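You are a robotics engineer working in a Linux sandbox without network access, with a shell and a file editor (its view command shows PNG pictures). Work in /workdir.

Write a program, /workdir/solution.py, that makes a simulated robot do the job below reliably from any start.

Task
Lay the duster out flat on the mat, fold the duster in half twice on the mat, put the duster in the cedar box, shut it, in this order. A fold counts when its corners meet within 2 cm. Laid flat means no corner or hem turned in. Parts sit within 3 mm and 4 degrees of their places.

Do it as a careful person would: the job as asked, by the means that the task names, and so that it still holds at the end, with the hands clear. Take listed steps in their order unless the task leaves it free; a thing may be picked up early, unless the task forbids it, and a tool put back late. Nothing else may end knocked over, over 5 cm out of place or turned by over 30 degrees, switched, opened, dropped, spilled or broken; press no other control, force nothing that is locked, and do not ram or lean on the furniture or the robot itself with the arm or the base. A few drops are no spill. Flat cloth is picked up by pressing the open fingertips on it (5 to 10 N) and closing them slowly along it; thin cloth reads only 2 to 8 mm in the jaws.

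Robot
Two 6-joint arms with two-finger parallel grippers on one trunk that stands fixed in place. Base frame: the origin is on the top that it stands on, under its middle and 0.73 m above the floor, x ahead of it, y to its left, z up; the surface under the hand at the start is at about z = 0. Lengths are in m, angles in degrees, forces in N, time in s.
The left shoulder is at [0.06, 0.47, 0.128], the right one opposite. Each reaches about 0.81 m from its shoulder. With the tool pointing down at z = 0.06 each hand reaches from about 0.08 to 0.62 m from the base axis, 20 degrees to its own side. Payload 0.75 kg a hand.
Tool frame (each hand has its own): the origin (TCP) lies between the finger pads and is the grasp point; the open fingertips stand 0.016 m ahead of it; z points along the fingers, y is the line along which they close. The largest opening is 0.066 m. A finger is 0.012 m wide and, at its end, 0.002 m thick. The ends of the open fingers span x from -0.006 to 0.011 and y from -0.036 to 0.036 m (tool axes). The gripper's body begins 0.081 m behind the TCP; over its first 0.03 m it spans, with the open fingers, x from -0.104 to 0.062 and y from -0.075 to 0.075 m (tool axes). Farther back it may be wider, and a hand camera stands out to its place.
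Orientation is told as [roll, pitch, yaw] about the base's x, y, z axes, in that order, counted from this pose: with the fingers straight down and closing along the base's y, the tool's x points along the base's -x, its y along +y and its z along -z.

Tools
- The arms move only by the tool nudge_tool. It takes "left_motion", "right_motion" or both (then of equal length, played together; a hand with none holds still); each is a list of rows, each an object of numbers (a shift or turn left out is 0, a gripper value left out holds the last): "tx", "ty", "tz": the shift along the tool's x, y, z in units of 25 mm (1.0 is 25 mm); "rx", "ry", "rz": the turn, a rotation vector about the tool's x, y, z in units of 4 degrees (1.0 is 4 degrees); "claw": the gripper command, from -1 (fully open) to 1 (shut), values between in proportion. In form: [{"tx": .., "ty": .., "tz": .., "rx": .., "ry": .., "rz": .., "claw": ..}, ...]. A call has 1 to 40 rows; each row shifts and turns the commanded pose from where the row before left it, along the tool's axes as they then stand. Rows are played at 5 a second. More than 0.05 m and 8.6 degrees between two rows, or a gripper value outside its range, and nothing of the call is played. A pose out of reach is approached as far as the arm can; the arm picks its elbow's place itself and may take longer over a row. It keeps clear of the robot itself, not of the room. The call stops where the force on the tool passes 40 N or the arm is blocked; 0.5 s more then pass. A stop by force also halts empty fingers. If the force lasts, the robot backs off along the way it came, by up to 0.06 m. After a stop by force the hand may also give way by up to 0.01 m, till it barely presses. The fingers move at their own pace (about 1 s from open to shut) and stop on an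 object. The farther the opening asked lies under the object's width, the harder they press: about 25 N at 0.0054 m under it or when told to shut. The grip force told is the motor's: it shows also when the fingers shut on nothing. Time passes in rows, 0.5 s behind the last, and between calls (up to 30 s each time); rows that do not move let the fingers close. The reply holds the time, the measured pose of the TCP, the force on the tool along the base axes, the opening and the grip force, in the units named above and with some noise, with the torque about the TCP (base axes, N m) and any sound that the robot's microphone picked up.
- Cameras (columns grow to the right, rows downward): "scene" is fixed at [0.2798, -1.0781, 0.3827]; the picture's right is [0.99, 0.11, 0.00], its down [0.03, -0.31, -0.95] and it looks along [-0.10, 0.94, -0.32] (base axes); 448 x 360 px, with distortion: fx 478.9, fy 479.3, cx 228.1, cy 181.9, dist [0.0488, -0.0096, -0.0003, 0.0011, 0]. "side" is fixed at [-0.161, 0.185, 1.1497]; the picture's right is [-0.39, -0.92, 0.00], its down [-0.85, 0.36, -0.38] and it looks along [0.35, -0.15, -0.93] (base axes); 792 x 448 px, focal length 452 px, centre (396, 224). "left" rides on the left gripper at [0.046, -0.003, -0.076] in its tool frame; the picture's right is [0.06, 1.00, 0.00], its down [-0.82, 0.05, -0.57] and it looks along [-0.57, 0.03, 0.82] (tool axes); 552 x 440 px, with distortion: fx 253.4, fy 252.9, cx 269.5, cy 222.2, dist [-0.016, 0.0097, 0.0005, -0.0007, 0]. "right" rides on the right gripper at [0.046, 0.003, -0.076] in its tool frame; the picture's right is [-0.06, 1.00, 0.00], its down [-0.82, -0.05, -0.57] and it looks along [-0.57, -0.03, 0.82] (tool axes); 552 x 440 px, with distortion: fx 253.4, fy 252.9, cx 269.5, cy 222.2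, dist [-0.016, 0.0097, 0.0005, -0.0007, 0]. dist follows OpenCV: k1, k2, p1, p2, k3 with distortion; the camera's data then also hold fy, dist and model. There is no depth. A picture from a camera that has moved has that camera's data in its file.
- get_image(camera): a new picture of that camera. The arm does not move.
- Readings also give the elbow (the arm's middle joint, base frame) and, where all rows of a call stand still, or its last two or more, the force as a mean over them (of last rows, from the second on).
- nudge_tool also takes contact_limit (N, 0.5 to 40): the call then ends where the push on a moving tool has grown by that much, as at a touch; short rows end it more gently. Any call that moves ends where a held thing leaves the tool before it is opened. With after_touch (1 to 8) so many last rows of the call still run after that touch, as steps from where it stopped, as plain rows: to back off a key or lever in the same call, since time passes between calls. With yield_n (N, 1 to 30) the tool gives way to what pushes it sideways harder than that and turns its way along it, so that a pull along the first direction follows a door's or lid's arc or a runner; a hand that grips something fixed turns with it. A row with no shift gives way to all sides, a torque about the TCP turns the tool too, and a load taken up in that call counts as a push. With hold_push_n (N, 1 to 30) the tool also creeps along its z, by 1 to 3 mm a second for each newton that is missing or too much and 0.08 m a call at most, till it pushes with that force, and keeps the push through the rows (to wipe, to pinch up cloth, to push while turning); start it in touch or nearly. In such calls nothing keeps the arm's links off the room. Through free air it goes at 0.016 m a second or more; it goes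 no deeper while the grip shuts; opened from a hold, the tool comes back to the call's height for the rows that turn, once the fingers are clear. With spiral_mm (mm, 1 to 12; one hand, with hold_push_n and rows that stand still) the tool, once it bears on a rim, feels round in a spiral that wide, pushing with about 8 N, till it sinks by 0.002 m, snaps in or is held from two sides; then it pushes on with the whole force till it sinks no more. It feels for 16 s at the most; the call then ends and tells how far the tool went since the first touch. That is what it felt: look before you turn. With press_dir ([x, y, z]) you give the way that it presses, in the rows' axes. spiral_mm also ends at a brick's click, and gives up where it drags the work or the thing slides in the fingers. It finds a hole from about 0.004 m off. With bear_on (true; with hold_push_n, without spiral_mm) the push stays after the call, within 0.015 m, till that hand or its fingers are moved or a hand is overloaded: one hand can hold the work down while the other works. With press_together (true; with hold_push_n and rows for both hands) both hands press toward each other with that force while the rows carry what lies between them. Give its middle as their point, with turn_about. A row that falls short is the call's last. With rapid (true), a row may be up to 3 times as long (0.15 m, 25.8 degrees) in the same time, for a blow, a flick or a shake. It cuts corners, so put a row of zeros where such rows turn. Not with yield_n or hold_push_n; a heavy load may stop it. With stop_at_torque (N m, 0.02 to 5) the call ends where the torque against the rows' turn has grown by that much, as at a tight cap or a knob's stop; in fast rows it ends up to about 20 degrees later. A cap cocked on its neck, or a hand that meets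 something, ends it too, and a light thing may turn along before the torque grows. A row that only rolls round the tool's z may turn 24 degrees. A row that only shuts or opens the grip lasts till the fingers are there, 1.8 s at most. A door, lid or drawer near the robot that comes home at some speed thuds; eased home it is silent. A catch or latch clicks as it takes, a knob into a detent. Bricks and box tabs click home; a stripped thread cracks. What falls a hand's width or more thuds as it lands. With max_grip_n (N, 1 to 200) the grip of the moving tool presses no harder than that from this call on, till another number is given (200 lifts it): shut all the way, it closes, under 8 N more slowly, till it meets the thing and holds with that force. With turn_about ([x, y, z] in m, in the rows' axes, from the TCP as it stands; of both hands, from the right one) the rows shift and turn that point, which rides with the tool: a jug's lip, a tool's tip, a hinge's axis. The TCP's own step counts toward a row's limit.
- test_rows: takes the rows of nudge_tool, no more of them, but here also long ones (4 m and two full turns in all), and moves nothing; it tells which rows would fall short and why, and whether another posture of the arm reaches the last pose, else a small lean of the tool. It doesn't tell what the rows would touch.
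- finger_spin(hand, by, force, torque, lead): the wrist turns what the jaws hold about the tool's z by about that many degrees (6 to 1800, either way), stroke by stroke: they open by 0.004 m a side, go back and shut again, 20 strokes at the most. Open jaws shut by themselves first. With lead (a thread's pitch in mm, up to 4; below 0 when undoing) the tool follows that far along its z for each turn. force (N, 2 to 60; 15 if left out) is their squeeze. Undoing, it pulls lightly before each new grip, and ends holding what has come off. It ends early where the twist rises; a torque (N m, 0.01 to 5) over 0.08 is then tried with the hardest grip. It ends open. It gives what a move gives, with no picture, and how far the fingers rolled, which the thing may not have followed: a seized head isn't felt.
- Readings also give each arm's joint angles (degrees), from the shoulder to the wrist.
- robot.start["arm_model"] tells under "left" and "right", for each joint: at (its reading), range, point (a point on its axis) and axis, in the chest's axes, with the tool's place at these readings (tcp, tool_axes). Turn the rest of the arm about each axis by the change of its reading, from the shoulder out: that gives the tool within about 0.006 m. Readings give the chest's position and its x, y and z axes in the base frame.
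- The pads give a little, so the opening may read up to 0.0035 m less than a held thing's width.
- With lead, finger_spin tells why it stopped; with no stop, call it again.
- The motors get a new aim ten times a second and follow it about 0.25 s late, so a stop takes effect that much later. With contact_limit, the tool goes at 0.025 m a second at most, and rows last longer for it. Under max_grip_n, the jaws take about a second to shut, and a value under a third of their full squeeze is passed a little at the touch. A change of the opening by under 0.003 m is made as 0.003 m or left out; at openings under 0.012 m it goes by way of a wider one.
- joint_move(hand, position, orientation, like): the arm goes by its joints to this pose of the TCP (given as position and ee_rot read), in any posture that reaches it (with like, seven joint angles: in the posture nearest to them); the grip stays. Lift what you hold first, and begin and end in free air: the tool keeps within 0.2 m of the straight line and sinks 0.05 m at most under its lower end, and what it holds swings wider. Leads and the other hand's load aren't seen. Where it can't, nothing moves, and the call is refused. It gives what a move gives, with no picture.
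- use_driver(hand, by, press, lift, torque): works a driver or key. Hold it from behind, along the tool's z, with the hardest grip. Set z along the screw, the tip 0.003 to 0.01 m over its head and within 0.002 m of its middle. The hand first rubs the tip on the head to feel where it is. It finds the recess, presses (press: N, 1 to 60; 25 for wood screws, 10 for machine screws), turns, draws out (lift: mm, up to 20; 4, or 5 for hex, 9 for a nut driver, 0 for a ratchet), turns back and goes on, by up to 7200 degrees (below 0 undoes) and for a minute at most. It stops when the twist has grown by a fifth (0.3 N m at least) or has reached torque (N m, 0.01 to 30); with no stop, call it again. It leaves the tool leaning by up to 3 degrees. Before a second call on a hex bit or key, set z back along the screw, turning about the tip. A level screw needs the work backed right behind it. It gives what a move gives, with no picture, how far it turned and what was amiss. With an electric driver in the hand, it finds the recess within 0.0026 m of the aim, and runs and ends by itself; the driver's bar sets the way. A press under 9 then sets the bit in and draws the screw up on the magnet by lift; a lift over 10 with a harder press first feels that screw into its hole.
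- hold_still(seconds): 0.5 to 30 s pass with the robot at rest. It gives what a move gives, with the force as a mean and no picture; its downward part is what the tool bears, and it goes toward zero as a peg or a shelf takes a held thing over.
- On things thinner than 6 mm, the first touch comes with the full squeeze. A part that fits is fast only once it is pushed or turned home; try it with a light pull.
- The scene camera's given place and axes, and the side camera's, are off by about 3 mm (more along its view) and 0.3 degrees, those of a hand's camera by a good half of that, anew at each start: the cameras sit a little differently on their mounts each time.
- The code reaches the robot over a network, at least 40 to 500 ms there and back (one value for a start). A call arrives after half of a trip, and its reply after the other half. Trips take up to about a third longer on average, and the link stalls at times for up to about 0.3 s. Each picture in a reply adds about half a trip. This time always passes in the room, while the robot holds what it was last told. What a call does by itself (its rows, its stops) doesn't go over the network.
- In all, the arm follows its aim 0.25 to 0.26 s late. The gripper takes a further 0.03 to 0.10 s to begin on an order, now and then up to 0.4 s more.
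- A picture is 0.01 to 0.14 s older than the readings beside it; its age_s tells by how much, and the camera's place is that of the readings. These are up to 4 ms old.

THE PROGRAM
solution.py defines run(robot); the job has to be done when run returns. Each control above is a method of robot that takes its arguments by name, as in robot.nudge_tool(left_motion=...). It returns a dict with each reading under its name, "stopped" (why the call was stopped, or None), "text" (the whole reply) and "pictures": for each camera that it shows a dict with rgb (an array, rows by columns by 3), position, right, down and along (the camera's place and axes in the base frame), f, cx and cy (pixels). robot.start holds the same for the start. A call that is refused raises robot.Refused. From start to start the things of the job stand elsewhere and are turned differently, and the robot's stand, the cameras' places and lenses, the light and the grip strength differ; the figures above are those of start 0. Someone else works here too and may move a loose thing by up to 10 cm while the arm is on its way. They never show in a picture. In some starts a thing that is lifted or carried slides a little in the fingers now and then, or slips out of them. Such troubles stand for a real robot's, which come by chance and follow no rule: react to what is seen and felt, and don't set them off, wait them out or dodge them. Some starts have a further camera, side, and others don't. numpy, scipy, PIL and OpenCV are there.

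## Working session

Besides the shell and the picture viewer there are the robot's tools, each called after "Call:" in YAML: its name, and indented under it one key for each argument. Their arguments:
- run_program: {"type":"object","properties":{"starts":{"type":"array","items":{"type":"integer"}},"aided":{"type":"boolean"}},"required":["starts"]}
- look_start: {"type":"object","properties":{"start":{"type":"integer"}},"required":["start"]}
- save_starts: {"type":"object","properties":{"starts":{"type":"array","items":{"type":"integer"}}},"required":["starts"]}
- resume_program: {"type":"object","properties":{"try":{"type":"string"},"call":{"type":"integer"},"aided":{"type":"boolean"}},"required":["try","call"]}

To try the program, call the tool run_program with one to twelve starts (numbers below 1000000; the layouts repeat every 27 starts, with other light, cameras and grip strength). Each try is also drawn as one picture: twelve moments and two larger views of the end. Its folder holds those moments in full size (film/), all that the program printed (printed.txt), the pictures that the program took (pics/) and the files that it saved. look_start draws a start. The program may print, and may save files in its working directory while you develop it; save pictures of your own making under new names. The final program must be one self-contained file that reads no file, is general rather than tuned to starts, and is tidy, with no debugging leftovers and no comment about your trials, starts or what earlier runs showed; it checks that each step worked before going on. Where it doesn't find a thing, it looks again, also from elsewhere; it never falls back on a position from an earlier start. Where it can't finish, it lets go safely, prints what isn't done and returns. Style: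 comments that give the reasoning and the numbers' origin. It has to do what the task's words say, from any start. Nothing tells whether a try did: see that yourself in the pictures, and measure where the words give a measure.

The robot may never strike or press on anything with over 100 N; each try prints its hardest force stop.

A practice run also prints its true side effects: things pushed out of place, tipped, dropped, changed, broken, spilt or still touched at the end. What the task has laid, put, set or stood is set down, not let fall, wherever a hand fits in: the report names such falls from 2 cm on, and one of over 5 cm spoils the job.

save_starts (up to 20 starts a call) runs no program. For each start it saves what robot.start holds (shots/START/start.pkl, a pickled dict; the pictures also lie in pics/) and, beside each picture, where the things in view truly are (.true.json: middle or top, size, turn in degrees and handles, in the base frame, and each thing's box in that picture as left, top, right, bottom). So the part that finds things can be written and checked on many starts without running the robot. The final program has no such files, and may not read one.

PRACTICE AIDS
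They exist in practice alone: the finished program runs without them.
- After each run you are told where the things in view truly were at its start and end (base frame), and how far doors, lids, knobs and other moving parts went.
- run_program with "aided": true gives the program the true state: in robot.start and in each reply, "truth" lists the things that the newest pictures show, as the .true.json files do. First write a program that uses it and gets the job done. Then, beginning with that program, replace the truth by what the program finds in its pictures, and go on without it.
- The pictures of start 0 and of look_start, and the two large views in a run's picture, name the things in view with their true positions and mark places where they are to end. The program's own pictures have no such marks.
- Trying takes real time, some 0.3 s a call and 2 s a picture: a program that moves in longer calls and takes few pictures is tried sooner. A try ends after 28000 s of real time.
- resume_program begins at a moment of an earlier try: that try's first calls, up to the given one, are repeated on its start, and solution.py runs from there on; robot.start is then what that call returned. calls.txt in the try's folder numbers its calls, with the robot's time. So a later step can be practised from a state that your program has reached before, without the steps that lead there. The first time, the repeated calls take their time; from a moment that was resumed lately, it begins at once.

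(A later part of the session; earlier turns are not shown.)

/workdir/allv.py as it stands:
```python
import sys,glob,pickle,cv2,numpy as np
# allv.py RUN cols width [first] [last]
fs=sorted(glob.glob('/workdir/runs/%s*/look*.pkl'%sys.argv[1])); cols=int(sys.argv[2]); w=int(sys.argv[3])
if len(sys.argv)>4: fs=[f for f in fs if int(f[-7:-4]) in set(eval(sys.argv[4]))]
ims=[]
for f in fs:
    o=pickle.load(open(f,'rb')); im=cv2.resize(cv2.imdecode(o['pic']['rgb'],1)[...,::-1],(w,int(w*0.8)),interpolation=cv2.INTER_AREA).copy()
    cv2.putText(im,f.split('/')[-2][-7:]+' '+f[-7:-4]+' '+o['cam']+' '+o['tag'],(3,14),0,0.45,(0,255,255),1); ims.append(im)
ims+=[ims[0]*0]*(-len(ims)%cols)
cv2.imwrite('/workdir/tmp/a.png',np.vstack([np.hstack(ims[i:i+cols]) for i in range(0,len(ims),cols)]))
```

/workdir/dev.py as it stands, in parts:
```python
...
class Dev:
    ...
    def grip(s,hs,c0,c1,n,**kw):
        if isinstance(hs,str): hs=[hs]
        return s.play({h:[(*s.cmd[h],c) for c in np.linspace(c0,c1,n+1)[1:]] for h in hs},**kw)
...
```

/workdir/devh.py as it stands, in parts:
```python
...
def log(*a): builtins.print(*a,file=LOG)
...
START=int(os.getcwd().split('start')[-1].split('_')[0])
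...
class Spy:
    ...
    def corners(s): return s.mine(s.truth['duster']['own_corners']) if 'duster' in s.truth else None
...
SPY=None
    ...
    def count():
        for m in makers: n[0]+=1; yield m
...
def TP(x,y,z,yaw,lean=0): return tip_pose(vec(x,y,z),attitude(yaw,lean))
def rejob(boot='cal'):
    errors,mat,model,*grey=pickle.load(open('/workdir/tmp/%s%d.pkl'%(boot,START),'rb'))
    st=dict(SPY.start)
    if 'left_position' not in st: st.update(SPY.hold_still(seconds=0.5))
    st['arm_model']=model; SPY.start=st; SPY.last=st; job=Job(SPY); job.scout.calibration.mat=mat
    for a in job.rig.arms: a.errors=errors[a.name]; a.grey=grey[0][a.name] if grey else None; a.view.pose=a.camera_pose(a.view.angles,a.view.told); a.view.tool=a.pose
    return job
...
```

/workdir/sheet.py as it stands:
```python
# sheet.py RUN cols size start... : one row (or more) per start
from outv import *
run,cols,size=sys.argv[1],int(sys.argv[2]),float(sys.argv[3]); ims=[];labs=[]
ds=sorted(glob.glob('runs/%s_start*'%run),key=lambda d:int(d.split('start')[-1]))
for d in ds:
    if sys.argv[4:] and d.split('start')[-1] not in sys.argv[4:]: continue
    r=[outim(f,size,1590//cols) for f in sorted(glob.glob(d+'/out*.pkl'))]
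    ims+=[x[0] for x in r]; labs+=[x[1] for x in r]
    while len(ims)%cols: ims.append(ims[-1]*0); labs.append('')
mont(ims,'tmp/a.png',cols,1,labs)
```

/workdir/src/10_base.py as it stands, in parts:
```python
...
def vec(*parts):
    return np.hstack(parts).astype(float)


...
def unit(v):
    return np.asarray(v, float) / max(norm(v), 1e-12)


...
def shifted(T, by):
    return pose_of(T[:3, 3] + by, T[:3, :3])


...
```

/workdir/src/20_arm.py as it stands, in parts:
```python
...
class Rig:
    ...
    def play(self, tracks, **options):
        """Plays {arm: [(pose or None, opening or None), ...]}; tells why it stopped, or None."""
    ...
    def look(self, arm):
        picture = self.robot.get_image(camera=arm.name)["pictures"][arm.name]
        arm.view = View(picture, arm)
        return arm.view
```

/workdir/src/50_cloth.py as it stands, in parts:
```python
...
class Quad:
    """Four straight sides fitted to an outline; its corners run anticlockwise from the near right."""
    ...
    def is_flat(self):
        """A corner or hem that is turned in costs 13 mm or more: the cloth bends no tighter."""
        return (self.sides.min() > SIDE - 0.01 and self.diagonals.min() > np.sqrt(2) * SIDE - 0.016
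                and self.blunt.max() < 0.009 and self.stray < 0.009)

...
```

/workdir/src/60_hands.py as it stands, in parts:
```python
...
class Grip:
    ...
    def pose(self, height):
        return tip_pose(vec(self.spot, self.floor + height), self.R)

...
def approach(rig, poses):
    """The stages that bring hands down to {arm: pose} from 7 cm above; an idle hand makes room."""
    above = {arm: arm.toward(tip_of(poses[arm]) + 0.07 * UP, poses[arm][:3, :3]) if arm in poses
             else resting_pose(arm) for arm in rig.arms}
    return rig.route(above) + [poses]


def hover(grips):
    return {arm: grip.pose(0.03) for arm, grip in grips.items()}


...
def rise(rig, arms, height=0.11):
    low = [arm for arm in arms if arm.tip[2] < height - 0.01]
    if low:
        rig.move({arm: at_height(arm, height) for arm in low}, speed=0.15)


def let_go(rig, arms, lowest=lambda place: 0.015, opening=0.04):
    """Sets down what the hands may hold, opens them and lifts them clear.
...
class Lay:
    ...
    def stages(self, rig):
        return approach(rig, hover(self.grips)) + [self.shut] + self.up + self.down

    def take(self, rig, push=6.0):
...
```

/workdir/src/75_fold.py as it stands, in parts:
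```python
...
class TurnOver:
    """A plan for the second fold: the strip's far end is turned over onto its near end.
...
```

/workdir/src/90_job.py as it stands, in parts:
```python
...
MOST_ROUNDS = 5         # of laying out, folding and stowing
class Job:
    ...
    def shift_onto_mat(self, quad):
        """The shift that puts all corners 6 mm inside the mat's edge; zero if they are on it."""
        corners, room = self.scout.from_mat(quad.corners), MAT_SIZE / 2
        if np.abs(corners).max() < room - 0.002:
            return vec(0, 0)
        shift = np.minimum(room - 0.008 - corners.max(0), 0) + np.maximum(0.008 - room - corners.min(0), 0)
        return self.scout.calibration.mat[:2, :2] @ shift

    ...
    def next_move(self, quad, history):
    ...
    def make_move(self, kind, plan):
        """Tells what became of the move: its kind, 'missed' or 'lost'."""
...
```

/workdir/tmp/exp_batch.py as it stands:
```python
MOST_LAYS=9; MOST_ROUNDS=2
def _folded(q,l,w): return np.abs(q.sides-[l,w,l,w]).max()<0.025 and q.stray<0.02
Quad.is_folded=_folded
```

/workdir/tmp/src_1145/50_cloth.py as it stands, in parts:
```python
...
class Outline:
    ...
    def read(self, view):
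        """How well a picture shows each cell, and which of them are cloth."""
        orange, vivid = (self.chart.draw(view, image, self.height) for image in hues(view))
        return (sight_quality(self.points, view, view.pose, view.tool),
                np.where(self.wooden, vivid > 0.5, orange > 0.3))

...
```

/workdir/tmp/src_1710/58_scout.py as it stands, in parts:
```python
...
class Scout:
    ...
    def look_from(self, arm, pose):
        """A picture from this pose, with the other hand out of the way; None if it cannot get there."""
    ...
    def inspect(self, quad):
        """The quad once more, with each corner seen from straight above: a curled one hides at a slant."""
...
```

```bash
cd /workdir; ls runs | tail -3; tail -3 runs/081_start34/calls.txt; grep -n "short" src/20_arm.py; grep -n "class Brush" -A 13 src/60_hands.py; grep "^ #" runs/081_start34/log.txt | sed -n 8,32p | cut -c1-330
```

```text
079_start34
080_start34
081_start34
329 628.1 s test_rows
330 630.4 s nudge_tool
331 630.8 s get_image
182:            short = [float(way) + 0.001 * float(turn)
183:                     for way, turn in re.findall(r"short by ([\d.]+) m and ([\d.]+) degrees", reply["text"])]
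184:            stopped = reply["stopped"] or ("out of reach" if max(short, default=0) > 0.011 else None)
187:                if stopped or short or "hold_push_n" in options:
250:            return "short" not in self.robot.test_rows(**motions)["text"]
255:        """Friction leaves the soft joints short of their aim: aims past it by what is missing."""
256:class Brush(Wipe):
257-    """A plan: the hand without a shift holds the cloth down, and the other one passes just over it."""
258-
259-    def carry(self, rig):
260-        holder, arm = sorted(self.grips, key=lambda arm: norm(self.shifts[arm]))
261-        come_to(rig, hover(self.grips), 0.0)
262-        touch_down(rig, {holder: self.grips[holder]}, 7.0)
263-        grip = self.grips[arm]
264-        rig.sink_toward(arm, grip.pose(grip.touch_height() + 0.005), (0.008, 0.0))
265-        rig.move({arm: shifted(arm.aim, self.shifts[arm])}, speed=0.04)
266-        rise(rig, self.grips)
267-
268-
269-def clears(stages, wooden):
 #11 t416.3 l 11 [0.0937, -0.0056, 0.0557] [1.6, -25.5, -87.3] F [2.0, -2.7, 5.2] w 0.044 0.2   ["left hand out of reach, approached as far as the arm can: row 11 (row 11: the arm would meet the robot's body; short by 0.006 m and 0.0 degrees)"]
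 #11 t416.3 r 11 [0.3146, -0.0196, 0.0523] [2.3, -26.8, 86.2] F [1.4, 0.8, 4.3] w 0.0437 0.0   ["left hand out of reach, approached as far as the arm can: row 11 (row 11: the arm would meet the robot's body; short by 0.006 m and 0.0 degrees)"]
 #12 t417.6 l 2 [0.0923, -0.0073, 0.0439] [1.0, -25.0, -87.7] F [-0.5, 3.3, 3.0] w 0.044 0.0   
 #12 t417.6 r 2 [0.3136, -0.0203, 0.0461] [2.7, -26.2, 86.0] F [-2.3, -3.9, 1.8] w 0.0437 0.1   
 #13 t419.8 l 6 [0.0928, -0.0104, 0.0345] [1.0, -25.4, -87.7] F [-0.34, -2.4, 4.75] w 0.044 0.2   
 #13 t419.8 r 6 [0.3145, -0.0189, 0.0325] [2.7, -26.2, 86.0] F [1.12, 1.45, 4.69] w 0.0437 0.0   
 #14 t420.9 l 5 [0.0928, -0.0101, 0.0342] [1.0, -25.4, -87.7] F [-0.3, -3.0, 4.7] w 0.044 0.0   ["left hand out of reach, approached as far as the arm can: row 1 (row 1: the arm would meet the robot's body; short by 0.008 m and 0.0 degrees)"]
 #14 t420.9 r 5 [0.315, -0.0188, 0.0262] [2.6, -26.3, 85.9] F [1.7, 1.5, 4.3] w 0.0437 0.1   ["left hand out of reach, approached as far as the arm can: row 1 (row 1: the arm would meet the robot's body; short by 0.008 m and 0.0 degrees)"]
 #15 t422.6 l 4 [0.093, -0.0097, 0.0336] [1.0, -25.3, -87.7] F [-0.34, -0.07, 4.24] w 0.044 0.1   
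 #15 t422.6 r 4 [0.3138, -0.0195, 0.0237] [2.7, -26.2, 86.1] F [1.91, 1.76, 4.24] w 0.0437 0.0   
 #16 t424.4 l 4 [0.093, -0.0095, 0.0332] [1.0, -25.3, -87.6] F [-0.44, 0.66, 3.31] w 0.044 0.0   
 #16 t424.4 r 4 [0.3141, -0.0194, 0.0228] [2.6, -26.3, 86.0] F [0.82, 0.51, 5.01] w 0.0437 0.0   
 #17 t426.1 l 4 [0.093, -0.0096, 0.0329] [1.0, -25.2, -87.6] F [-0.46, 0.96, 3.41] w 0.044 0.0   
 #17 t426.1 r 4 [0.3142, -0.0193, 0.0226] [2.6, -26.3, 86.0] F [0.36, -0.52, 6.43] w 0.0437 0.0   
 #18 t427.8 l 4 [0.093, -0.0094, 0.0326] [1.0, -25.2, -87.6] F [-0.29, 1.66, 3.25] w 0.044 0.0   
 #18 t427.8 r 4 [0.3143, -0.0189, 0.0226] [2.5, -26.5, 86.0] F [1.53, 1.38, 6.96] w 0.0437 0.0   
 #19 t429.6 l 4 [0.0929, -0.0092, 0.0323] [1.0, -25.1, -87.6] F [-0.5, 0.97, 3.0] w 0.044 0.1   
 #19 t429.6 r 4 [0.3145, -0.0184, 0.0224] [2.5, -26.7, 86.0] F [-0.44, -1.04, 8.99] w 0.0437 0.1   
 #20 t431.2 l 4 [0.0929, -0.0091, 0.0321] [1.0, -25.1, -87.6] F [-0.32, 1.27, 2.65] w 0.044 0.2   
 #20 t431.2 r 4 [0.3146, -0.0183, 0.0224] [2.5, -26.7, 85.9] F [-0.44, -1.88, 9.89] w 0.0437 0.0   
 #21 t432.9 l 4 [0.0929, -0.009, 0.0319] [1.0, -25.1, -87.6] F [-0.53, 1.4, 2.55] w 0.044 0.1   
 #22 t434.5 l 4 [0.0931, -0.0089, 0.0316] [1.0, -25.1, -87.6] F [-0.31, 1.51, 2.64] w 0.044 0.0   
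 #23 t442.4 l 11 [0.1136, -0.0066, 0.0307] [0.6, -24.8, -87.7] F [-1.16, 5.42, 1.91] w 0.0 16.2   
 #23 t442.4 r 11 [0.3022, -0.0184, 0.0221] [1.9, -26.9, 85.4] F [6.56, 6.53, 7.36] w 0.0037 3.4   
 #24 t443.8 r 2 [0.2963, -0.0212, 0.0226] [3.1, -25.6, 85.1] F [6.1, 7.5, -2.8] w 0.0031 2.3   
```

```bash
cd /workdir && python3 - <<'EOF'
def sub(f,a,b):
    s=open(f).read(); assert s.count(a)==1,(f,a,s.count(a)); open(f,'w').write(s.replace(a,b))
sub('src/60_hands.py','''        return approach(rig, hover(self.grips)) + [self.shut] + self.up + self.down
''','''        pressing = {arm: grip.pose(-0.003) for arm, grip in self.grips.items()}
        return approach(rig, hover(self.grips)) + [pressing, self.shut] + self.up + self.down
''')
EOF
cat > exp.py <<'EOF'
def main():
    job=rejob(); rig=job.rig; SPY.kind='x'; job.hem_laid=90
    job.last_seen=vec(0.29,-0.15); history=['hem','hem']
    for _ in range(2):
        q=Quad(job.look())
        if q.is_flat() and not job.shift_onto_mat(q).any():
            q=job.scout.inspect(q)
            if q.is_flat(): break
        move=job.next_move(q,history); history.append(job.make_move(*move)); job.let_go()
    else: Quad(job.look())
EOF
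python3 build.py 99 devh.py exp.py
```

```text
(no output)
```

Call:
resume_program:
  try: "081_start34"
  call: 330
  aided: true

```text
start 34: the program ran to its end; ended at 718 s after 52 calls; force stops 0; side effects: none; picture: runs/082_start34/film.png
truly, at the start (base frame, m): duster middle [0.351, -0.476, 0.016], its own corners [[0.375, -0.588, 0.01], [0.303, -0.555, 0.001], [0.333, -0.337, 0.002], [0.419, -0.521, 0.001]], 33% lying open; mat top [0.158, -0.131, 0.0], turned 90.0 degrees; duster box top [0.288, 0.204, 0.017], turned -180.0 degrees; cedar lid middle [0.063, 0.204, 0.027], turned -90.0 degrees; cedar box middle [0.288, 0.204, 0.035], turned -90.0 degrees; cedar box job board middle [0.183, 0.204, 0.006], turned -90.0 degrees
truly, at the end (base frame, m): duster middle [0.206, -0.152, 0.002], its own corners [[0.344, -0.29, 0.004], [0.345, -0.02, 0.001], [0.07, -0.015, 0.001], [0.075, -0.283, 0.016]], 100% lying open; mat top [0.158, -0.131, 0.0], turned 90.0 degrees; duster box top [0.288, 0.204, 0.017], turned -180.0 degrees; cedar lid middle [0.063, 0.204, 0.027], turned -90.0 degrees; cedar box middle [0.288, 0.204, 0.035], turned -90.0 degrees; cedar box job board middle [0.183, 0.204, 0.006], turned -90.0 degrees
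```

```bash
cd /workdir; cat runs/082_start34/log.txt | cut -c1-260; python3 sheet.py 082 4 0.45
```

```text
 #1 look 1 left 
 #2 look 2 right 
 #4 t634.3 r 6 [0.1762, -0.1578, 0.3152] [0.5, 12.1, -1.5] F [5.8, 10.9, 8.4] w 0.066 0.0   
 #5 look 3 right 
 #7 t637.9 r 6 [0.2992, -0.0654, 0.2477] [1.0, 12.2, -1.2] F [-11.6, -16.5, -9.4] w 0.066 0.1   
 #8 look 4 right 
QUAD 1 x t638 #8 open 1.03 mid [286, -153] sides [275, 277, 267, 270] diag [382, 389] blunt [12, 3, 3, 5] tip [134, 105, 105, 106] stray 8 true sides [273, 274, 257, 265] diag [387, 369] open 0.99 top 0.022 z[22, 5, 1, 1]
HEMS [(0.5, 271, 92), (0.8, 266, -177), (1.4, 265, 0), (1.9, 257, -86)]
 #9 t641.4 r 9 [0.2726, -0.2638, 0.2146] [2.9, 0.0, 47.8] F [7.3, 6.5, 4.5] w 0.066 0.1   
PLAN Brush tried 2 tests 1 cpu 0.2 0
 #11 t647.2 l 21 [0.3211, -0.1037, 0.0531] [-0.9, -40.0, 1.5] F [-1.5, 0.8, 3.1] w 0.0 15.4   
 #11 t647.2 r 21 [0.1918, -0.2503, 0.0503] [-1.7, -1.2, 176.8] F [1.0, 0.8, 4.2] w 0.0 15.1   
 #12 t648.5 l 2 [0.3236, -0.1039, 0.0467] [-1.3, -39.9, 1.5] F [0.9, -8.9, 2.4] w 0.0 15.0   
 #12 t648.5 r 2 [0.1873, -0.2512, 0.0466] [-1.3, -1.4, 176.3] F [1.0, 0.7, 5.1] w 0.0 15.8   
 #13 t650.6 l 6 [0.3238, -0.1041, 0.0344] [-1.7, -39.8, 1.8] F [0.53, -4.37, 4.12] w 0.0 15.6   
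 #14 t652.4 l 5 [0.3244, -0.1039, 0.0245] [-1.7, -40.1, 1.8] F [-2.01, 4.76, 5.32] w 0.0 15.8   
 #15 t654.1 l 4 [0.3248, -0.1044, 0.0245] [-1.9, -40.2, 1.8] F [0.57, -5.97, 6.27] w 0.0 15.3   
 #16 t655.8 l 4 [0.3248, -0.1046, 0.0244] [-2.0, -40.4, 1.8] F [-0.83, 0.09, 7.45] w 0.0 14.9   
 #17 t657.5 l 4 [0.3249, -0.1047, 0.0244] [-2.0, -40.5, 1.8] F [-1.97, 3.04, 8.31] w 0.0 15.8   
 #18 t659.2 l 4 [0.3253, -0.1051, 0.0243] [-2.2, -40.8, 1.8] F [1.77, -13.79, 9.37] w 0.0 14.7   
 #19 t660.9 l 4 [0.3253, -0.1051, 0.0243] [-2.2, -40.8, 1.8] F [-1.8, 2.53, 9.38] w 0.0 15.4   
 #20 t662.6 l 4 [0.3253, -0.1051, 0.0243] [-2.2, -40.8, 1.8] F [-2.45, 3.79, 9.42] w 0.0 15.4   
 #21 t664.3 l 4 [0.3253, -0.1052, 0.0243] [-2.2, -40.8, 1.8] F [-2.72, 5.13, 9.87] w 0.0 15.9   
 #22 t666.3 r 5 [0.1891, -0.2488, 0.0336] [-1.3, -1.3, 176.3] F [0.87, 0.99, 5.25] w 0.0 15.5   
 #23 t668.1 r 5 [0.1869, -0.2528, 0.0226] [-1.1, -1.4, 176.2] F [1.09, 0.95, 4.9] w 0.0 15.3   
 #24 t670.7 r 8 [0.1531, -0.2877, 0.0202] [-0.6, -1.6, 176.2] F [5.1, 8.1, -0.8] w 0.0 15.3   
 #25 t672.8 l 6 [0.3258, -0.1001, 0.1082] [-2.4, -40.5, 2.7] F [2.3, -10.4, -4.4] w 0.0 15.2   
 #25 t672.8 r 6 [0.148, -0.2922, 0.1221] [-0.1, -2.2, 177.2] F [1.2, 0.6, -6.7] w 0.0 15.8   
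ACT brush t673 #25
 #26 t675.1 l 4 [0.3259, -0.1002, 0.115] [-2.8, -40.6, 3.0] F [0.82, -3.67, -3.51] w 0.04 0.1   
 #26 t675.1 r 4 [0.1481, -0.2918, 0.1234] [-0.1, -2.2, 177.2] F [0.52, -0.32, -6.32] w 0.04 0.0   
 #27 t676.4 l 2 [0.3259, -0.1003, 0.1154] [-2.9, -40.6, 3.0] F [1.87, -6.42, -2.4] w 0.04 0.0   
 #30 t681.1 l 14 [0.272, 0.2742, 0.2183] [1.9, -0.6, -48.7] F [6.6, -6.5, 3.1] w 0.066 0.1   
 #30 t681.1 r 14 [0.2899, -0.2876, 0.3157] [1.8, -12.3, 88.8] F [-7.0, -3.6, -6.9] w 0.066 0.0   
 #31 look 5 right 
 #33 t685.3 r 8 [0.13, -0.0687, 0.2463] [1.9, 9.3, 88.9] F [-1.3, -13.8, -7.8] w 0.066 0.1   
 #34 look 6 right 
QUAD 2 brush t685 #34 open 1.03 mid [285, -154] sides [275, 274, 269, 271] diag [383, 387] blunt [8, 3, 3, 4] tip [117, 105, 110, 115] stray 6 true sides [273, 275, 264, 270] diag [387, 378] open 1.0 top 0.016 z[16, 4, 1, 1]
HEMS [(0.6, 267, 92), (0.9, 267, -178), (1.0, 271, 0), (1.1, 259, -88)]
 #35 t688.7 r 8 [0.2735, -0.2624, 0.2145] [2.8, -0.1, 48.2] F [7.5, 7.7, 3.6] w 0.066 0.0   
PLAN Wipe tried 1 tests 1 cpu 0.1 0
 #37 t692.5 l 11 [0.1846, -0.0581, 0.0522] [-0.1, -2.4, 1.1] F [0.5, -3.1, 4.2] w 0.0 14.5   
 #37 t692.5 r 11 [0.1891, -0.2465, 0.0514] [2.0, 1.3, -3.3] F [0.1, -0.2, 4.8] w 0.0 16.4   
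 #38 t693.8 l 2 [0.1832, -0.0574, 0.0439] [0.7, -1.7, 1.0] F [-3.5, 18.8, -1.0] w 0.0 14.1   
 #38 t693.8 r 2 [0.186, -0.2468, 0.0465] [1.0, 1.6, -3.4] F [0.6, 1.6, 5.5] w 0.0 16.6   
 #39 t695.9 l 6 [0.184, -0.0608, 0.0362] [0.1, -1.8, 1.0] F [0.61, -1.72, 4.62] w 0.0 14.3   
 #39 t695.9 r 6 [0.1867, -0.2466, 0.0306] [0.9, 1.6, -3.4] F [0.39, 0.99, 4.56] w 0.0 16.5   
 #40 t697.8 l 5 [0.1839, -0.0605, 0.0191] [0.1, -1.8, 0.9] F [0.5, -2.98, 5.35] w 0.0 14.5   
 #40 t697.8 r 5 [0.1867, -0.2472, 0.0179] [0.8, 1.5, -3.5] F [0.31, 0.91, 6.27] w 0.0 16.4   
 #41 t699.4 l 4 [0.1839, -0.0607, 0.0189] [0.0, -1.8, 0.9] F [1.45, -6.68, 9.12] w 0.0 14.8   
 #41 t699.4 r 4 [0.1868, -0.2471, 0.0177] [0.9, 1.5, -3.5] F [0.68, 0.75, 10.74] w 0.0 17.1   
 #42 t703.8 l 17 [0.1093, -0.0621, 0.0191] [-0.5, -2.0, 2.3] F [3.4, -15.7, 8.6] w 0.0 14.6 {'hold_push_n': 3.5}  
 #42 t703.8 r 17 [0.1035, -0.2459, 0.0174] [0.7, 1.2, -4.2] F [4.2, 7.2, 9.0] w 0.0 16.6 {'hold_push_n': 3.5}  
 #43 t706.0 l 6 [0.0988, -0.0579, 0.1043] [2.0, -1.9, 1.5] F [0.9, -1.8, -7.3] w 0.0 14.6   
 #43 t706.0 r 6 [0.0968, -0.2504, 0.1184] [-0.9, 2.2, -2.9] F [-1.4, 0.8, -6.6] w 0.0 16.3   
ACT slide t706 #43
 #44 t708.2 l 4 [0.0986, -0.0583, 0.1076] [1.5, -1.9, 1.5] F [1.11, -12.45, -2.31] w 0.04 0.0   
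 #44 t708.2 r 4 [0.0967, -0.2502, 0.1194] [-0.7, 2.2, -2.8] F [-0.74, 0.01, -6.0] w 0.04 0.1   
 #45 t709.5 l 2 [0.0986, -0.0583, 0.108] [1.5, -1.9, 1.5] F [1.03, -13.57, -1.23] w 0.04 0.1   
 #48 t713.7 l 10 [0.2681, 0.2705, 0.2115] [1.3, 0.5, -49.7] F [7.1, -6.9, 3.8] w 0.066 0.0   
 #48 t713.7 r 10 [0.1625, -0.1632, 0.3103] [-0.3, 12.1, -1.3] F [-5.1, -8.2, -7.8] w 0.066 0.0   
 #49 look 7 right 
 #51 t717.1 r 5 [0.273, -0.0718, 0.2385] [-0.6, 12.7, -1.3] F [-8.5, -14.2, -7.0] w 0.066 0.1   
 #52 look 8 right 
QUAD 3 slide t717 #52 open 1.03 mid [203, -155] sides [273, 270, 272, 274] diag [381, 389] blunt [4, 2, 1, 6] tip [118, 106, 105, 115] stray 4 true sides [270, 275, 268, 269] diag [388, 377] open 1.0 top 0.016 z[16, 4, 1, 1]
END t717 #52
```

```bash
cd /workdir && python3 - <<'EOF'
def sub(f,a,b):
    s=open(f).read(); assert s.count(a)==1,(f,a,s.count(a)); open(f,'w').write(s.replace(a,b))
sub('src/60_hands.py','''        rig.move({arm: shifted(arm.aim, self.shifts[arm])}, speed=0.04)
        rise(rig, self.grips)
''','''        # The stroke's last 2 cm are pressed, to iron the curl out; more would ripple the cloth.
        ironed = 0.02 * unit(self.shifts[arm])
        rig.move({arm: shifted(arm.aim, self.shifts[arm] - ironed)}, speed=0.04)
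        rig.play({arm: [(shifted(arm.aim, ironed * share), None) for share in vec([0] * 6, np.linspace(0, 1, 8))]},
                 hold_push_n=3.5)
        rise(rig, self.grips)
''')
EOF
cat > exp.py <<'EOF'
def main():
    job=rejob(); rig=job.rig; SPY.kind='x'; job.hem_laid=90
    job.last_seen=vec(0.29,-0.15); history=['hem','hem']
    q=Quad(job.look()); c=q.corners[0]; inw=unit(q.middle-c)
    move=job.next_move(q,history); history.append(job.make_move(*move)); job.let_go()
    Quad(job.look())
    job.scout.look_from(rig.right,TP(c[0]+0.03,c[1]-0.04,0.03,120,40))
EOF
python3 build.py 99 devh.py exp.py
```

```text
(no output)
```

Call:
resume_program:
  try: "081_start34"
  call: 330
  aided: true

```text
start 34: the program ran to its end; ended at 691 s after 36 calls; force stops 0; side effects: none; picture: runs/083_start34/film.png
truly, at the start (base frame, m): duster middle [0.351, -0.476, 0.016], its own corners [[0.375, -0.588, 0.01], [0.303, -0.555, 0.001], [0.333, -0.337, 0.002], [0.419, -0.521, 0.001]], 33% lying open; mat top [0.158, -0.131, 0.0], turned 90.0 degrees; duster box top [0.288, 0.204, 0.017], turned -180.0 degrees; cedar lid middle [0.063, 0.204, 0.027], turned -90.0 degrees; cedar box middle [0.288, 0.204, 0.035], turned -90.0 degrees; cedar box job board middle [0.183, 0.204, 0.006], turned -90.0 degrees
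truly, at the end (base frame, m): duster middle [0.284, -0.152, 0.002], its own corners [[0.417, -0.286, 0.004], [0.419, -0.014, 0.001], [0.145, -0.033, 0.001], [0.153, -0.289, 0.016]], 98% lying open; mat top [0.158, -0.131, 0.0], turned 90.0 degrees; duster box top [0.288, 0.204, 0.017], turned -180.0 degrees; cedar lid middle [0.063, 0.204, 0.027], turned -90.0 degrees; cedar box middle [0.288, 0.204, 0.035], turned -90.0 degrees; cedar box job board middle [0.183, 0.204, 0.006], turned -90.0 degrees; shoe dryer leaflet middle [0.499, -0.476, -0.207], turned -180.0 degrees
```

```bash
cd /workdir; cat runs/083_start34/log.txt | cut -c1-260 | tail -22; python3 allv.py 083_start34 3 520 "range(4,8)"
```

```text
 #17 t657.5 l 4 [0.325, -0.1048, 0.0244] [-1.7, -40.4, 1.7] F [-3.48, 10.92, 8.26] w 0.0 15.2   
 #18 t659.1 l 4 [0.3256, -0.1055, 0.0243] [-1.8, -40.6, 1.8] F [0.95, -8.99, 9.44] w 0.0 15.4   
 #19 t660.9 l 4 [0.3256, -0.1055, 0.0243] [-1.8, -40.7, 1.7] F [0.36, -8.53, 9.85] w 0.0 15.1   
 #20 t662.8 r 5 [0.1883, -0.2505, 0.0333] [-1.1, -1.4, 176.5] F [1.07, 0.94, 5.02] w 0.0 15.4   
 #21 t664.8 r 5 [0.1877, -0.2516, 0.0221] [-1.0, -1.4, 176.4] F [1.06, 0.75, 5.06] w 0.0 15.8   
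 #22 t666.9 r 6 [0.1674, -0.2724, 0.0185] [-0.4, -1.4, 176.4] F [5.7, 7.6, 0.5] w 0.0 15.6   
 #23 t670.6 r 14 [0.1573, -0.2811, 0.0176] [-1.9, -0.6, 176.3] F [6.5, 7.9, 6.1] w 0.0 15.3 {'hold_push_n': 3.5}  
 #24 t672.9 l 6 [0.3244, -0.0992, 0.1085] [-1.7, -40.5, 2.3] F [4.5, -19.2, -2.6] w 0.0 15.8   
 #24 t672.9 r 6 [0.1499, -0.288, 0.1181] [-0.3, -2.0, 177.3] F [0.3, 1.3, -6.7] w 0.0 15.7   
ACT brush t673 #24
 #25 t675.1 l 4 [0.3248, -0.0999, 0.1112] [-2.2, -40.6, 2.6] F [3.15, -13.54, -3.07] w 0.04 0.0   
 #25 t675.1 r 4 [0.1503, -0.2881, 0.1193] [-0.3, -1.9, 177.3] F [-0.52, -0.87, -6.11] w 0.04 0.0   
 #26 t676.4 l 2 [0.3248, -0.0999, 0.1117] [-2.3, -40.6, 2.7] F [2.24, -10.05, -3.06] w 0.04 0.1   
 #29 t681.3 l 14 [0.2715, 0.2738, 0.2171] [2.0, -0.7, -48.6] F [6.1, -7.2, 2.9] w 0.066 0.0   
 #29 t681.3 r 14 [0.2853, -0.2843, 0.3089] [2.6, -10.7, 88.4] F [-6.2, -3.9, -7.7] w 0.066 0.0   
 #30 look 5 right 
 #32 t685.3 r 8 [0.1213, -0.0785, 0.2383] [2.9, 10.9, 89.1] F [-2.2, -13.3, -7.4] w 0.066 0.0   
 #33 look 6 right 
QUAD 2 brush t685 #33 open 0.98 mid [283, -155] sides [263, 270, 264, 262] diag [382, 366] blunt [2, 1, 7, 6] tip [106, 105, 117, 105] stray 6 true sides [272, 275, 256, 264] diag [371, 383] open 0.98 top 0.016 z[16, 4, 1, 1]
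 #35 t689.9 r 12 [0.1919, -0.3396, 0.0408] [2.6, -40.7, 115.3] F [8.5, 0.0, -3.6] w 0.066 0.1   
 #36 look 7 right 
END t690 #36
```

View /workdir/tmp/a.png

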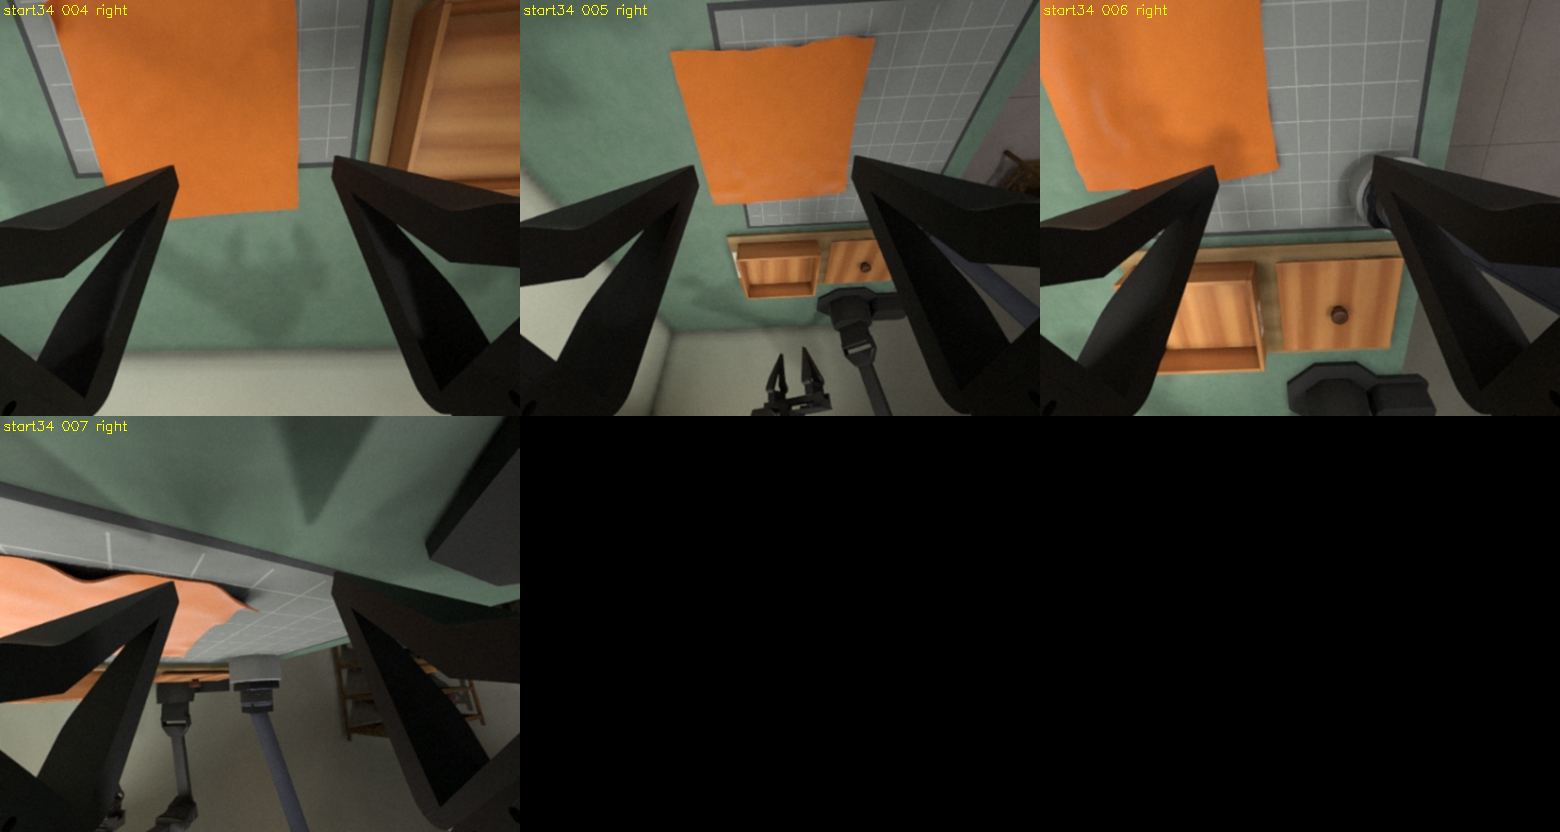

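```bash
cd /workdir && python3 - <<'EOF'
def sub(f,a,b):
    s=open(f).read(); assert s.count(a)==1,(f,a,s.count(a)); open(f,'w').write(s.replace(a,b))
sub('src/60_hands.py','''        # The stroke's last 2 cm are pressed, to iron the curl out; more would ripple the cloth.
        ironed = 0.02 * unit(self.shifts[arm])
        rig.move({arm: shifted(arm.aim, self.shifts[arm] - ironed)}, speed=0.04)
        rig.play({arm: [(shifted(arm.aim, ironed * share), None) for share in vec([0] * 6, np.linspace(0, 1, 8))]},
                 hold_push_n=3.5)
        rise(rig, self.grips)
''','''        # It does not press: that would draw the cloth into ripples.
        rig.move({arm: shifted(arm.aim, self.shifts[arm])}, speed=0.04)
        rise(rig, self.grips)
''')
EOF
cat > exp.py <<'EOF'
MOST_LAYS=14; MOST_ROUNDS=1
_strict=Quad.is_folded
def _folded(q,l,w):
    log('STRICT',_strict(q,l,w)); return np.abs(q.sides-[l,w,l,w]).max()<0.025 and q.stray<0.02
Quad.is_folded=_folded
if START%2: TurnOver.NARROW=0.024
EOF
cp exp.py tmp/exp_batch.py; python3 build.py 99 devh.py exp.py
```

```text
(no output)
```

Call:
run_program:
  starts: [36,37,38,39,40,41,42,43,44,45,46,47]
  aided: true

```text
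start 36: the program ran to its end; ended at 847 s after 457 calls; force stops 0; side effects: none; picture: runs/084_start36/film.png
truly, at the start (base frame, m): duster middle [0.342, -0.465, 0.016], its own corners [[0.371, -0.58, 0.001], [0.302, -0.533, 0.019], [0.314, -0.334, 0.001], [0.421, -0.499, 0.019]], 34% lying open; mat top [0.158, -0.131, 0.0], turned 90.0 degrees; duster box top [0.288, 0.204, 0.017], turned -180.0 degrees; cedar lid middle [0.061, 0.214, 0.027], turned -170.0 degrees; cedar box middle [0.288, 0.204, 0.035], turned -90.0 degrees; cedar box job board middle [0.183, 0.204, 0.006], turned -90.0 degrees
truly, at the end (base frame, m): duster middle [0.219, -0.137, 0.002], its own corners [[0.086, -0.013, 0.006], [0.346, -0.002, 0.011], [0.351, -0.265, 0.004], [0.083, -0.277, 0.005]], 96% lying open; mat top [0.158, -0.131, 0.0], turned 90.0 degrees; duster box top [0.288, 0.204, 0.017], turned -180.0 degrees; cedar lid middle [0.061, 0.214, 0.027], turned -170.0 degrees; cedar box middle [0.288, 0.204, 0.035], turned -90.0 degrees; cedar box job board middle [0.183, 0.204, 0.006], turned -90.0 degrees
Gave up: the duster will not lie flat.  Not done: lay the duster out flat; fold it once; fold it again; put it in the box; shut the box.

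start 37: the program ran to its end; ended at 636 s after 380 calls; force stops 1, the hardest at 40 N; side effects: none; picture: runs/084_start37/film.png
truly, at the start (base frame, m): duster middle [0.309, -0.472, 0.016], its own corners [[0.397, -0.526, 0.001], [0.317, -0.566, 0.006], [0.237, -0.391, 0.001], [0.382, -0.445, 0.026]], 35% lying open; mat top [0.158, -0.131, 0.0], turned 90.0 degrees; duster box top [0.288, 0.204, 0.017], turned -180.0 degrees; cedar lid middle [0.063, 0.204, 0.027], turned -90.0 degrees; cedar box middle [0.288, 0.204, 0.035], turned -90.0 degrees; cedar box job board middle [0.183, 0.204, 0.006], turned -90.0 degrees
truly, at the end (base frame, m): duster middle [0.192, -0.123, 0.007], its own corners [[0.07, -0.183, 0.011], [0.062, -0.18, 0.002], [0.335, -0.162, 0.012], [0.303, -0.176, 0.001]], 43% lying open; mat top [0.158, -0.131, 0.0], turned 90.0 degrees; duster box top [0.288, 0.204, 0.017], turned -180.0 degrees; cedar lid middle [0.063, 0.204, 0.027], turned -90.0 degrees; cedar box middle [0.288, 0.204, 0.035], turned -90.0 degrees; cedar box job board middle [0.183, 0.204, 0.006], turned -90.0 degrees
Gave up: the fold's corners do not meet.  Not done: fold it again; put it in the box; shut the box.

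start 38: the program ran to its end; ended at 673 s after 352 calls; force stops 0; side effects: none; picture: runs/084_start38/film.png
truly, at the start (base frame, m): duster middle [0.321, -0.462, 0.014], its own corners [[0.391, -0.529, 0.002], [0.306, -0.563, 0.009], [0.26, -0.354, 0.001], [0.405, -0.44, 0.008]], 39% lying open; mat top [0.158, -0.131, 0.0], turned 90.0 degrees; duster box top [0.288, 0.204, 0.017], turned -180.0 degrees; cedar lid middle [0.063, 0.204, 0.027], turned -90.0 degrees; cedar box middle [0.288, 0.204, 0.035], turned -90.0 degrees; cedar box job board middle [0.183, 0.204, 0.006], turned -90.0 degrees
truly, at the end (base frame, m): duster middle [0.296, -0.243, 0.016], its own corners [[0.221, -0.227, 0.001], [0.354, -0.101, 0.001], [0.237, -0.233, 0.001], [0.264, -0.393, 0.001]], 40% lying open; mat top [0.158, -0.131, 0.0], turned 90.0 degrees; duster box top [0.288, 0.204, 0.017], turned -180.0 degrees; cedar lid middle [0.063, 0.204, 0.027], turned -90.0 degrees; cedar box middle [0.288, 0.204, 0.035], turned -90.0 degrees; cedar box job board middle [0.183, 0.204, 0.006], turned -90.0 degrees
Gave up: the duster will not lie flat.  Not done: lay the duster out flat; fold it once; fold it again; put it in the box; shut the box.

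start 39: the program ran to its end; ended at 670 s after 385 calls; force stops 2, the hardest at 40 N; side effects: none; picture: runs/084_start39/film.png
truly, at the start (base frame, m): duster middle [0.358, -0.476, 0.015], its own corners [[0.383, -0.591, 0.008], [0.306, -0.552, 0.011], [0.347, -0.374, 0.001], [0.45, -0.487, 0.004]], 35% lying open; mat top [0.158, -0.131, 0.0], turned 90.0 degrees; duster box top [0.288, 0.204, 0.017], turned -180.0 degrees; cedar lid middle [0.052, 0.257, 0.027], turned -81.0 degrees; cedar box middle [0.288, 0.204, 0.035], turned -90.0 degrees; cedar box job board middle [0.183, 0.204, 0.006], turned -90.0 degrees
truly, at the end (base frame, m): duster middle [0.196, -0.112, 0.005], its own corners [[0.34, -0.165, 0.001], [0.071, -0.181, 0.014], [0.068, -0.181, 0.004], [0.337, -0.136, 0.001]], 48% lying open; mat top [0.158, -0.131, 0.0], turned 90.0 degrees; duster box top [0.288, 0.204, 0.017], turned -180.0 degrees; cedar lid middle [0.052, 0.257, 0.027], turned -81.0 degrees; cedar box middle [0.288, 0.204, 0.035], turned -90.0 degrees; cedar box job board middle [0.183, 0.204, 0.006], turned -90.0 degrees
Gave up: the fold's corners do not meet.  Not done: fold it again; put it in the box; shut the box.

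start 40: the program ran to its end; ended at 729 s after 355 calls; force stops 3, the hardest at 40 N; side effects: none; picture: runs/084_start40/film.png
truly, at the start (base frame, m): duster middle [0.327, -0.502, 0.016], its own corners [[0.377, -0.603, 0.019], [0.304, -0.578, 0.021], [0.279, -0.366, 0.007], [0.383, -0.542, 0.007]], 30% lying open; mat top [0.158, -0.131, 0.0], turned 90.0 degrees; duster box top [0.288, 0.204, 0.017], turned -180.0 degrees; cedar lid middle [0.063, 0.204, 0.027], turned -90.0 degrees; cedar box middle [0.288, 0.204, 0.035], turned -90.0 degrees; cedar box job board middle [0.183, 0.204, 0.006], turned -90.0 degrees
truly, at the end (base frame, m): duster middle [0.196, -0.146, 0.003], its own corners [[0.322, -0.292, 0.001], [0.334, -0.022, 0.001], [0.061, -0.005, 0.003], [0.075, -0.265, 0.019]], 97% lying open; mat top [0.158, -0.131, 0.0], turned 90.0 degrees; duster box top [0.288, 0.204, 0.017], turned -180.0 degrees; cedar lid middle [0.063, 0.204, 0.027], turned -90.0 degrees; cedar box middle [0.288, 0.204, 0.035], turned -90.0 degrees; cedar box job board middle [0.183, 0.204, 0.006], turned -90.0 degrees
Gave up: the duster will not lie flat.  Not done: lay the duster out flat; fold it once; fold it again; put it in the box; shut the box.

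start 41: the program ran to its end; ended at 637 s after 357 calls; force stops 1, the hardest at 40 N; side effects: none; picture: runs/084_start41/film.png
truly, at the start (base frame, m): duster middle [0.326, -0.438, 0.015], its own corners [[0.351, -0.555, 0.01], [0.274, -0.51, 0.013], [0.313, -0.298, 0.001], [0.373, -0.49, 0.018]], 33% lying open; mat top [0.158, -0.131, 0.0], turned 90.0 degrees; duster box top [0.288, 0.204, 0.017], turned -180.0 degrees; cedar lid middle [0.063, 0.204, 0.027], turned -90.0 degrees; cedar box middle [0.288, 0.204, 0.035], turned -90.0 degrees; cedar box job board middle [0.183, 0.204, 0.006], turned -90.0 degrees
truly, at the end (base frame, m): duster middle [0.382, -0.154, 0.005], its own corners [[0.422, 0.039, 0.016], [0.272, -0.159, 0.001], [0.443, -0.345, 0.013], [0.289, -0.146, 0.003]], 48% lying open; mat top [0.158, -0.131, 0.0], turned 90.0 degrees; duster box top [0.288, 0.204, 0.017], turned -180.0 degrees; cedar lid middle [0.063, 0.204, 0.027], turned -90.0 degrees; cedar box middle [0.288, 0.204, 0.035], turned -90.0 degrees; cedar box job board middle [0.183, 0.204, 0.006], turned -90.0 degrees
Gave up: the duster will not lie flat.  Not done: lay the duster out flat; fold it once; fold it again; put it in the box; shut the box.

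start 42: the program ran to its end; ended at 545 s after 264 calls; force stops 0; side effects: none; picture: runs/084_start42/film.png
truly, at the start (base frame, m): duster middle [0.287, -0.439, 0.016], its own corners [[0.364, -0.498, 0.006], [0.277, -0.523, 0.014], [0.204, -0.346, 0.001], [0.366, -0.43, 0.024]], 35% lying open; mat top [0.158, -0.131, 0.0], turned 90.0 degrees; duster box top [0.288, 0.204, 0.017], turned -180.0 degrees; cedar lid middle [0.063, 0.204, 0.027], turned -90.0 degrees; cedar box middle [0.288, 0.204, 0.035], turned -90.0 degrees; cedar box job board middle [0.183, 0.204, 0.006], turned -90.0 degrees
truly, at the end (base frame, m): duster middle [0.307, 0.216, 0.022], its own corners [[0.24, 0.146, 0.02], [0.245, 0.152, 0.023], [0.251, 0.155, 0.026], [0.251, 0.14, 0.018]], 27% lying open; mat top [0.158, -0.131, 0.0], turned 90.0 degrees; duster box top [0.289, 0.205, 0.017], turned 180.0 degrees; cedar lid middle [0.29, 0.205, 0.069], turned -90.0 degrees; cedar box middle [0.289, 0.205, 0.035], turned -90.0 degrees; cedar box job board middle [0.183, 0.204, 0.006], turned -90.0 degrees
Done: the duster is folded twice and lies in the shut box.

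start 43: the program ran to its end; ended at 338 s after 208 calls; force stops 1, the hardest at 40 N; side effects: none; picture: runs/084_start43/film.png
truly, at the start (base frame, m): duster middle [0.342, -0.458, 0.015], its own corners [[0.375, -0.571, 0.02], [0.308, -0.536, 0.023], [0.301, -0.324, 0.002], [0.433, -0.457, 0.003]], 33% lying open; mat top [0.158, -0.131, 0.0], turned 90.0 degrees; duster box top [0.288, 0.204, 0.017], turned -180.0 degrees; cedar lid middle [0.07, 0.223, 0.027], turned -177.0 degrees; cedar box middle [0.288, 0.204, 0.035], turned -90.0 degrees; cedar box job board middle [0.183, 0.204, 0.006], turned -90.0 degrees
truly, at the end (base frame, m): duster middle [0.196, -0.113, 0.006], its own corners [[0.073, -0.183, 0.003], [0.072, -0.181, 0.001], [0.343, -0.152, 0.008], [0.328, -0.148, 0.018]], 42% lying open; mat top [0.158, -0.131, 0.0], turned 90.0 degrees; duster box top [0.288, 0.204, 0.017], turned -180.0 degrees; cedar lid middle [0.07, 0.223, 0.027], turned -177.0 degrees; cedar box middle [0.288, 0.204, 0.035], turned -90.0 degrees; cedar box job board middle [0.183, 0.204, 0.006], turned -90.0 degrees
Gave up: the fold's corners do not meet.  Not done: fold it again; put it in the box; shut the box.

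start 44: the program ran to its end; ended at 276 s after 175 calls; force stops 1, the hardest at 40 N; side effects: none; picture: runs/084_start44/film.png
truly, at the start (base frame, m): duster middle [0.308, -0.434, 0.017], its own corners [[0.316, -0.546, 0.025], [0.256, -0.515, 0.001], [0.301, -0.297, 0.006], [0.353, -0.496, 0.001]], 33% lying open; mat top [0.158, -0.131, 0.0], turned 90.0 degrees; duster box top [0.288, 0.204, 0.017], turned -180.0 degrees; cedar lid middle [0.063, 0.204, 0.027], turned -90.0 degrees; cedar box middle [0.288, 0.204, 0.035], turned -90.0 degrees; cedar box job board middle [0.183, 0.204, 0.006], turned -90.0 degrees
truly, at the end (base frame, m): duster middle [0.202, -0.125, 0.004], its own corners [[0.058, -0.174, 0.002], [0.065, -0.176, 0.001], [0.339, -0.196, 0.001], [0.331, -0.178, 0.011]], 49% lying open; mat top [0.158, -0.131, 0.0], turned 90.0 degrees; duster box top [0.288, 0.204, 0.017], turned -180.0 degrees; cedar lid middle [0.063, 0.204, 0.027], turned -90.0 degrees; cedar box middle [0.288, 0.204, 0.035], turned -90.0 degrees; cedar box job board middle [0.183, 0.204, 0.006], turned -90.0 degrees
Gave up: the hands cannot fold the duster where it lies.  Not done: fold it again; put it in the box; shut the box.

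start 45: the program ran to its end; ended at 422 s after 240 calls; force stops 0; side effects: none; picture: runs/084_start45/film.png
truly, at the start (base frame, m): duster middle [0.299, -0.485, 0.015], its own corners [[0.366, -0.578, 0.002], [0.284, -0.563, 0.02], [0.234, -0.373, 0.001], [0.375, -0.504, 0.009]], 31% lying open; mat top [0.158, -0.131, 0.0], turned 90.0 degrees; duster box top [0.288, 0.204, 0.017], turned -180.0 degrees; cedar lid middle [0.063, 0.204, 0.027], turned -90.0 degrees; cedar box middle [0.288, 0.204, 0.035], turned -90.0 degrees; cedar box job board middle [0.183, 0.204, 0.006], turned -90.0 degrees
truly, at the end (base frame, m): duster middle [0.171, -0.108, 0.006], its own corners [[0.108, -0.167, 0.002], [0.105, -0.165, 0.001], [0.137, -0.195, 0.005], [0.132, -0.202, 0.001]], 29% lying open; mat top [0.158, -0.131, 0.0], turned 90.0 degrees; duster box top [0.288, 0.204, 0.017], turned -180.0 degrees; cedar lid middle [0.063, 0.204, 0.027], turned -90.0 degrees; cedar box middle [0.288, 0.204, 0.035], turned -90.0 degrees; cedar box job board middle [0.183, 0.204, 0.006], turned -90.0 degrees
Gave up: the fold's corners do not meet.  Not done: fold it again; put it in the box; shut the box.

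start 46: the program ran to its end; ended at 629 s after 345 calls; force stops 1, the hardest at 40 N; side effects: none; picture: runs/084_start46/film.png
truly, at the start (base frame, m): duster middle [0.322, -0.495, 0.016], its own corners [[0.39, -0.594, 0.019], [0.312, -0.575, 0.017], [0.273, -0.39, 0.001], [0.407, -0.506, 0.023]], 32% lying open; mat top [0.158, -0.131, 0.0], turned 90.0 degrees; duster box top [0.288, 0.204, 0.017], turned -180.0 degrees; cedar lid middle [0.04, 0.24, 0.027], turned 86.0 degrees; cedar box middle [0.288, 0.204, 0.035], turned -90.0 degrees; cedar box job board middle [0.183, 0.204, 0.006], turned -90.0 degrees
truly, at the end (base frame, m): duster middle [0.206, -0.117, 0.006], its own corners [[0.338, -0.187, 0.002], [0.07, -0.168, 0.001], [0.066, -0.164, 0.001], [0.341, -0.17, 0.001]], 45% lying open; mat top [0.158, -0.131, 0.0], turned 90.0 degrees; duster box top [0.288, 0.204, 0.017], turned -180.0 degrees; cedar lid middle [0.04, 0.24, 0.027], turned 86.0 degrees; cedar box middle [0.288, 0.204, 0.035], turned -90.0 degrees; cedar box job board middle [0.183, 0.204, 0.006], turned -90.0 degrees
Gave up: the fold's corners do not meet.  Not done: fold it again; put it in the box; shut the box.

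start 47: the program ran to its end; ended at 431 s after 240 calls; force stops 0; side effects: none; picture: runs/084_start47/film.png
truly, at the start (base frame, m): duster middle [0.349, -0.484, 0.016], its own corners [[0.405, -0.562, 0.004], [0.318, -0.561, 0.019], [0.277, -0.356, 0.005], [0.425, -0.522, 0.008]], 32% lying open; mat top [0.158, -0.131, 0.0], turned 90.0 degrees; duster box top [0.288, 0.204, 0.017], turned -180.0 degrees; cedar lid middle [0.052, 0.259, 0.027], turned -83.0 degrees; cedar box middle [0.288, 0.204, 0.035], turned -90.0 degrees; cedar box job board middle [0.183, 0.204, 0.006], turned -90.0 degrees
truly, at the end (base frame, m): duster middle [0.304, 0.221, 0.027], its own corners [[0.239, 0.15, 0.018], [0.272, 0.16, 0.018], [0.248, 0.151, 0.02], [0.23, 0.166, 0.02]], 26% lying open; mat top [0.158, -0.131, 0.0], turned 90.0 degrees; duster box top [0.289, 0.206, 0.017], turned -180.0 degrees; cedar lid middle [0.288, 0.206, 0.069], turned -89.0 degrees; cedar box middle [0.289, 0.206, 0.035], turned -90.0 degrees; cedar box job board middle [0.183, 0.204, 0.006], turned -90.0 degrees
Done: the duster is folded twice and lies in the shut box.
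```

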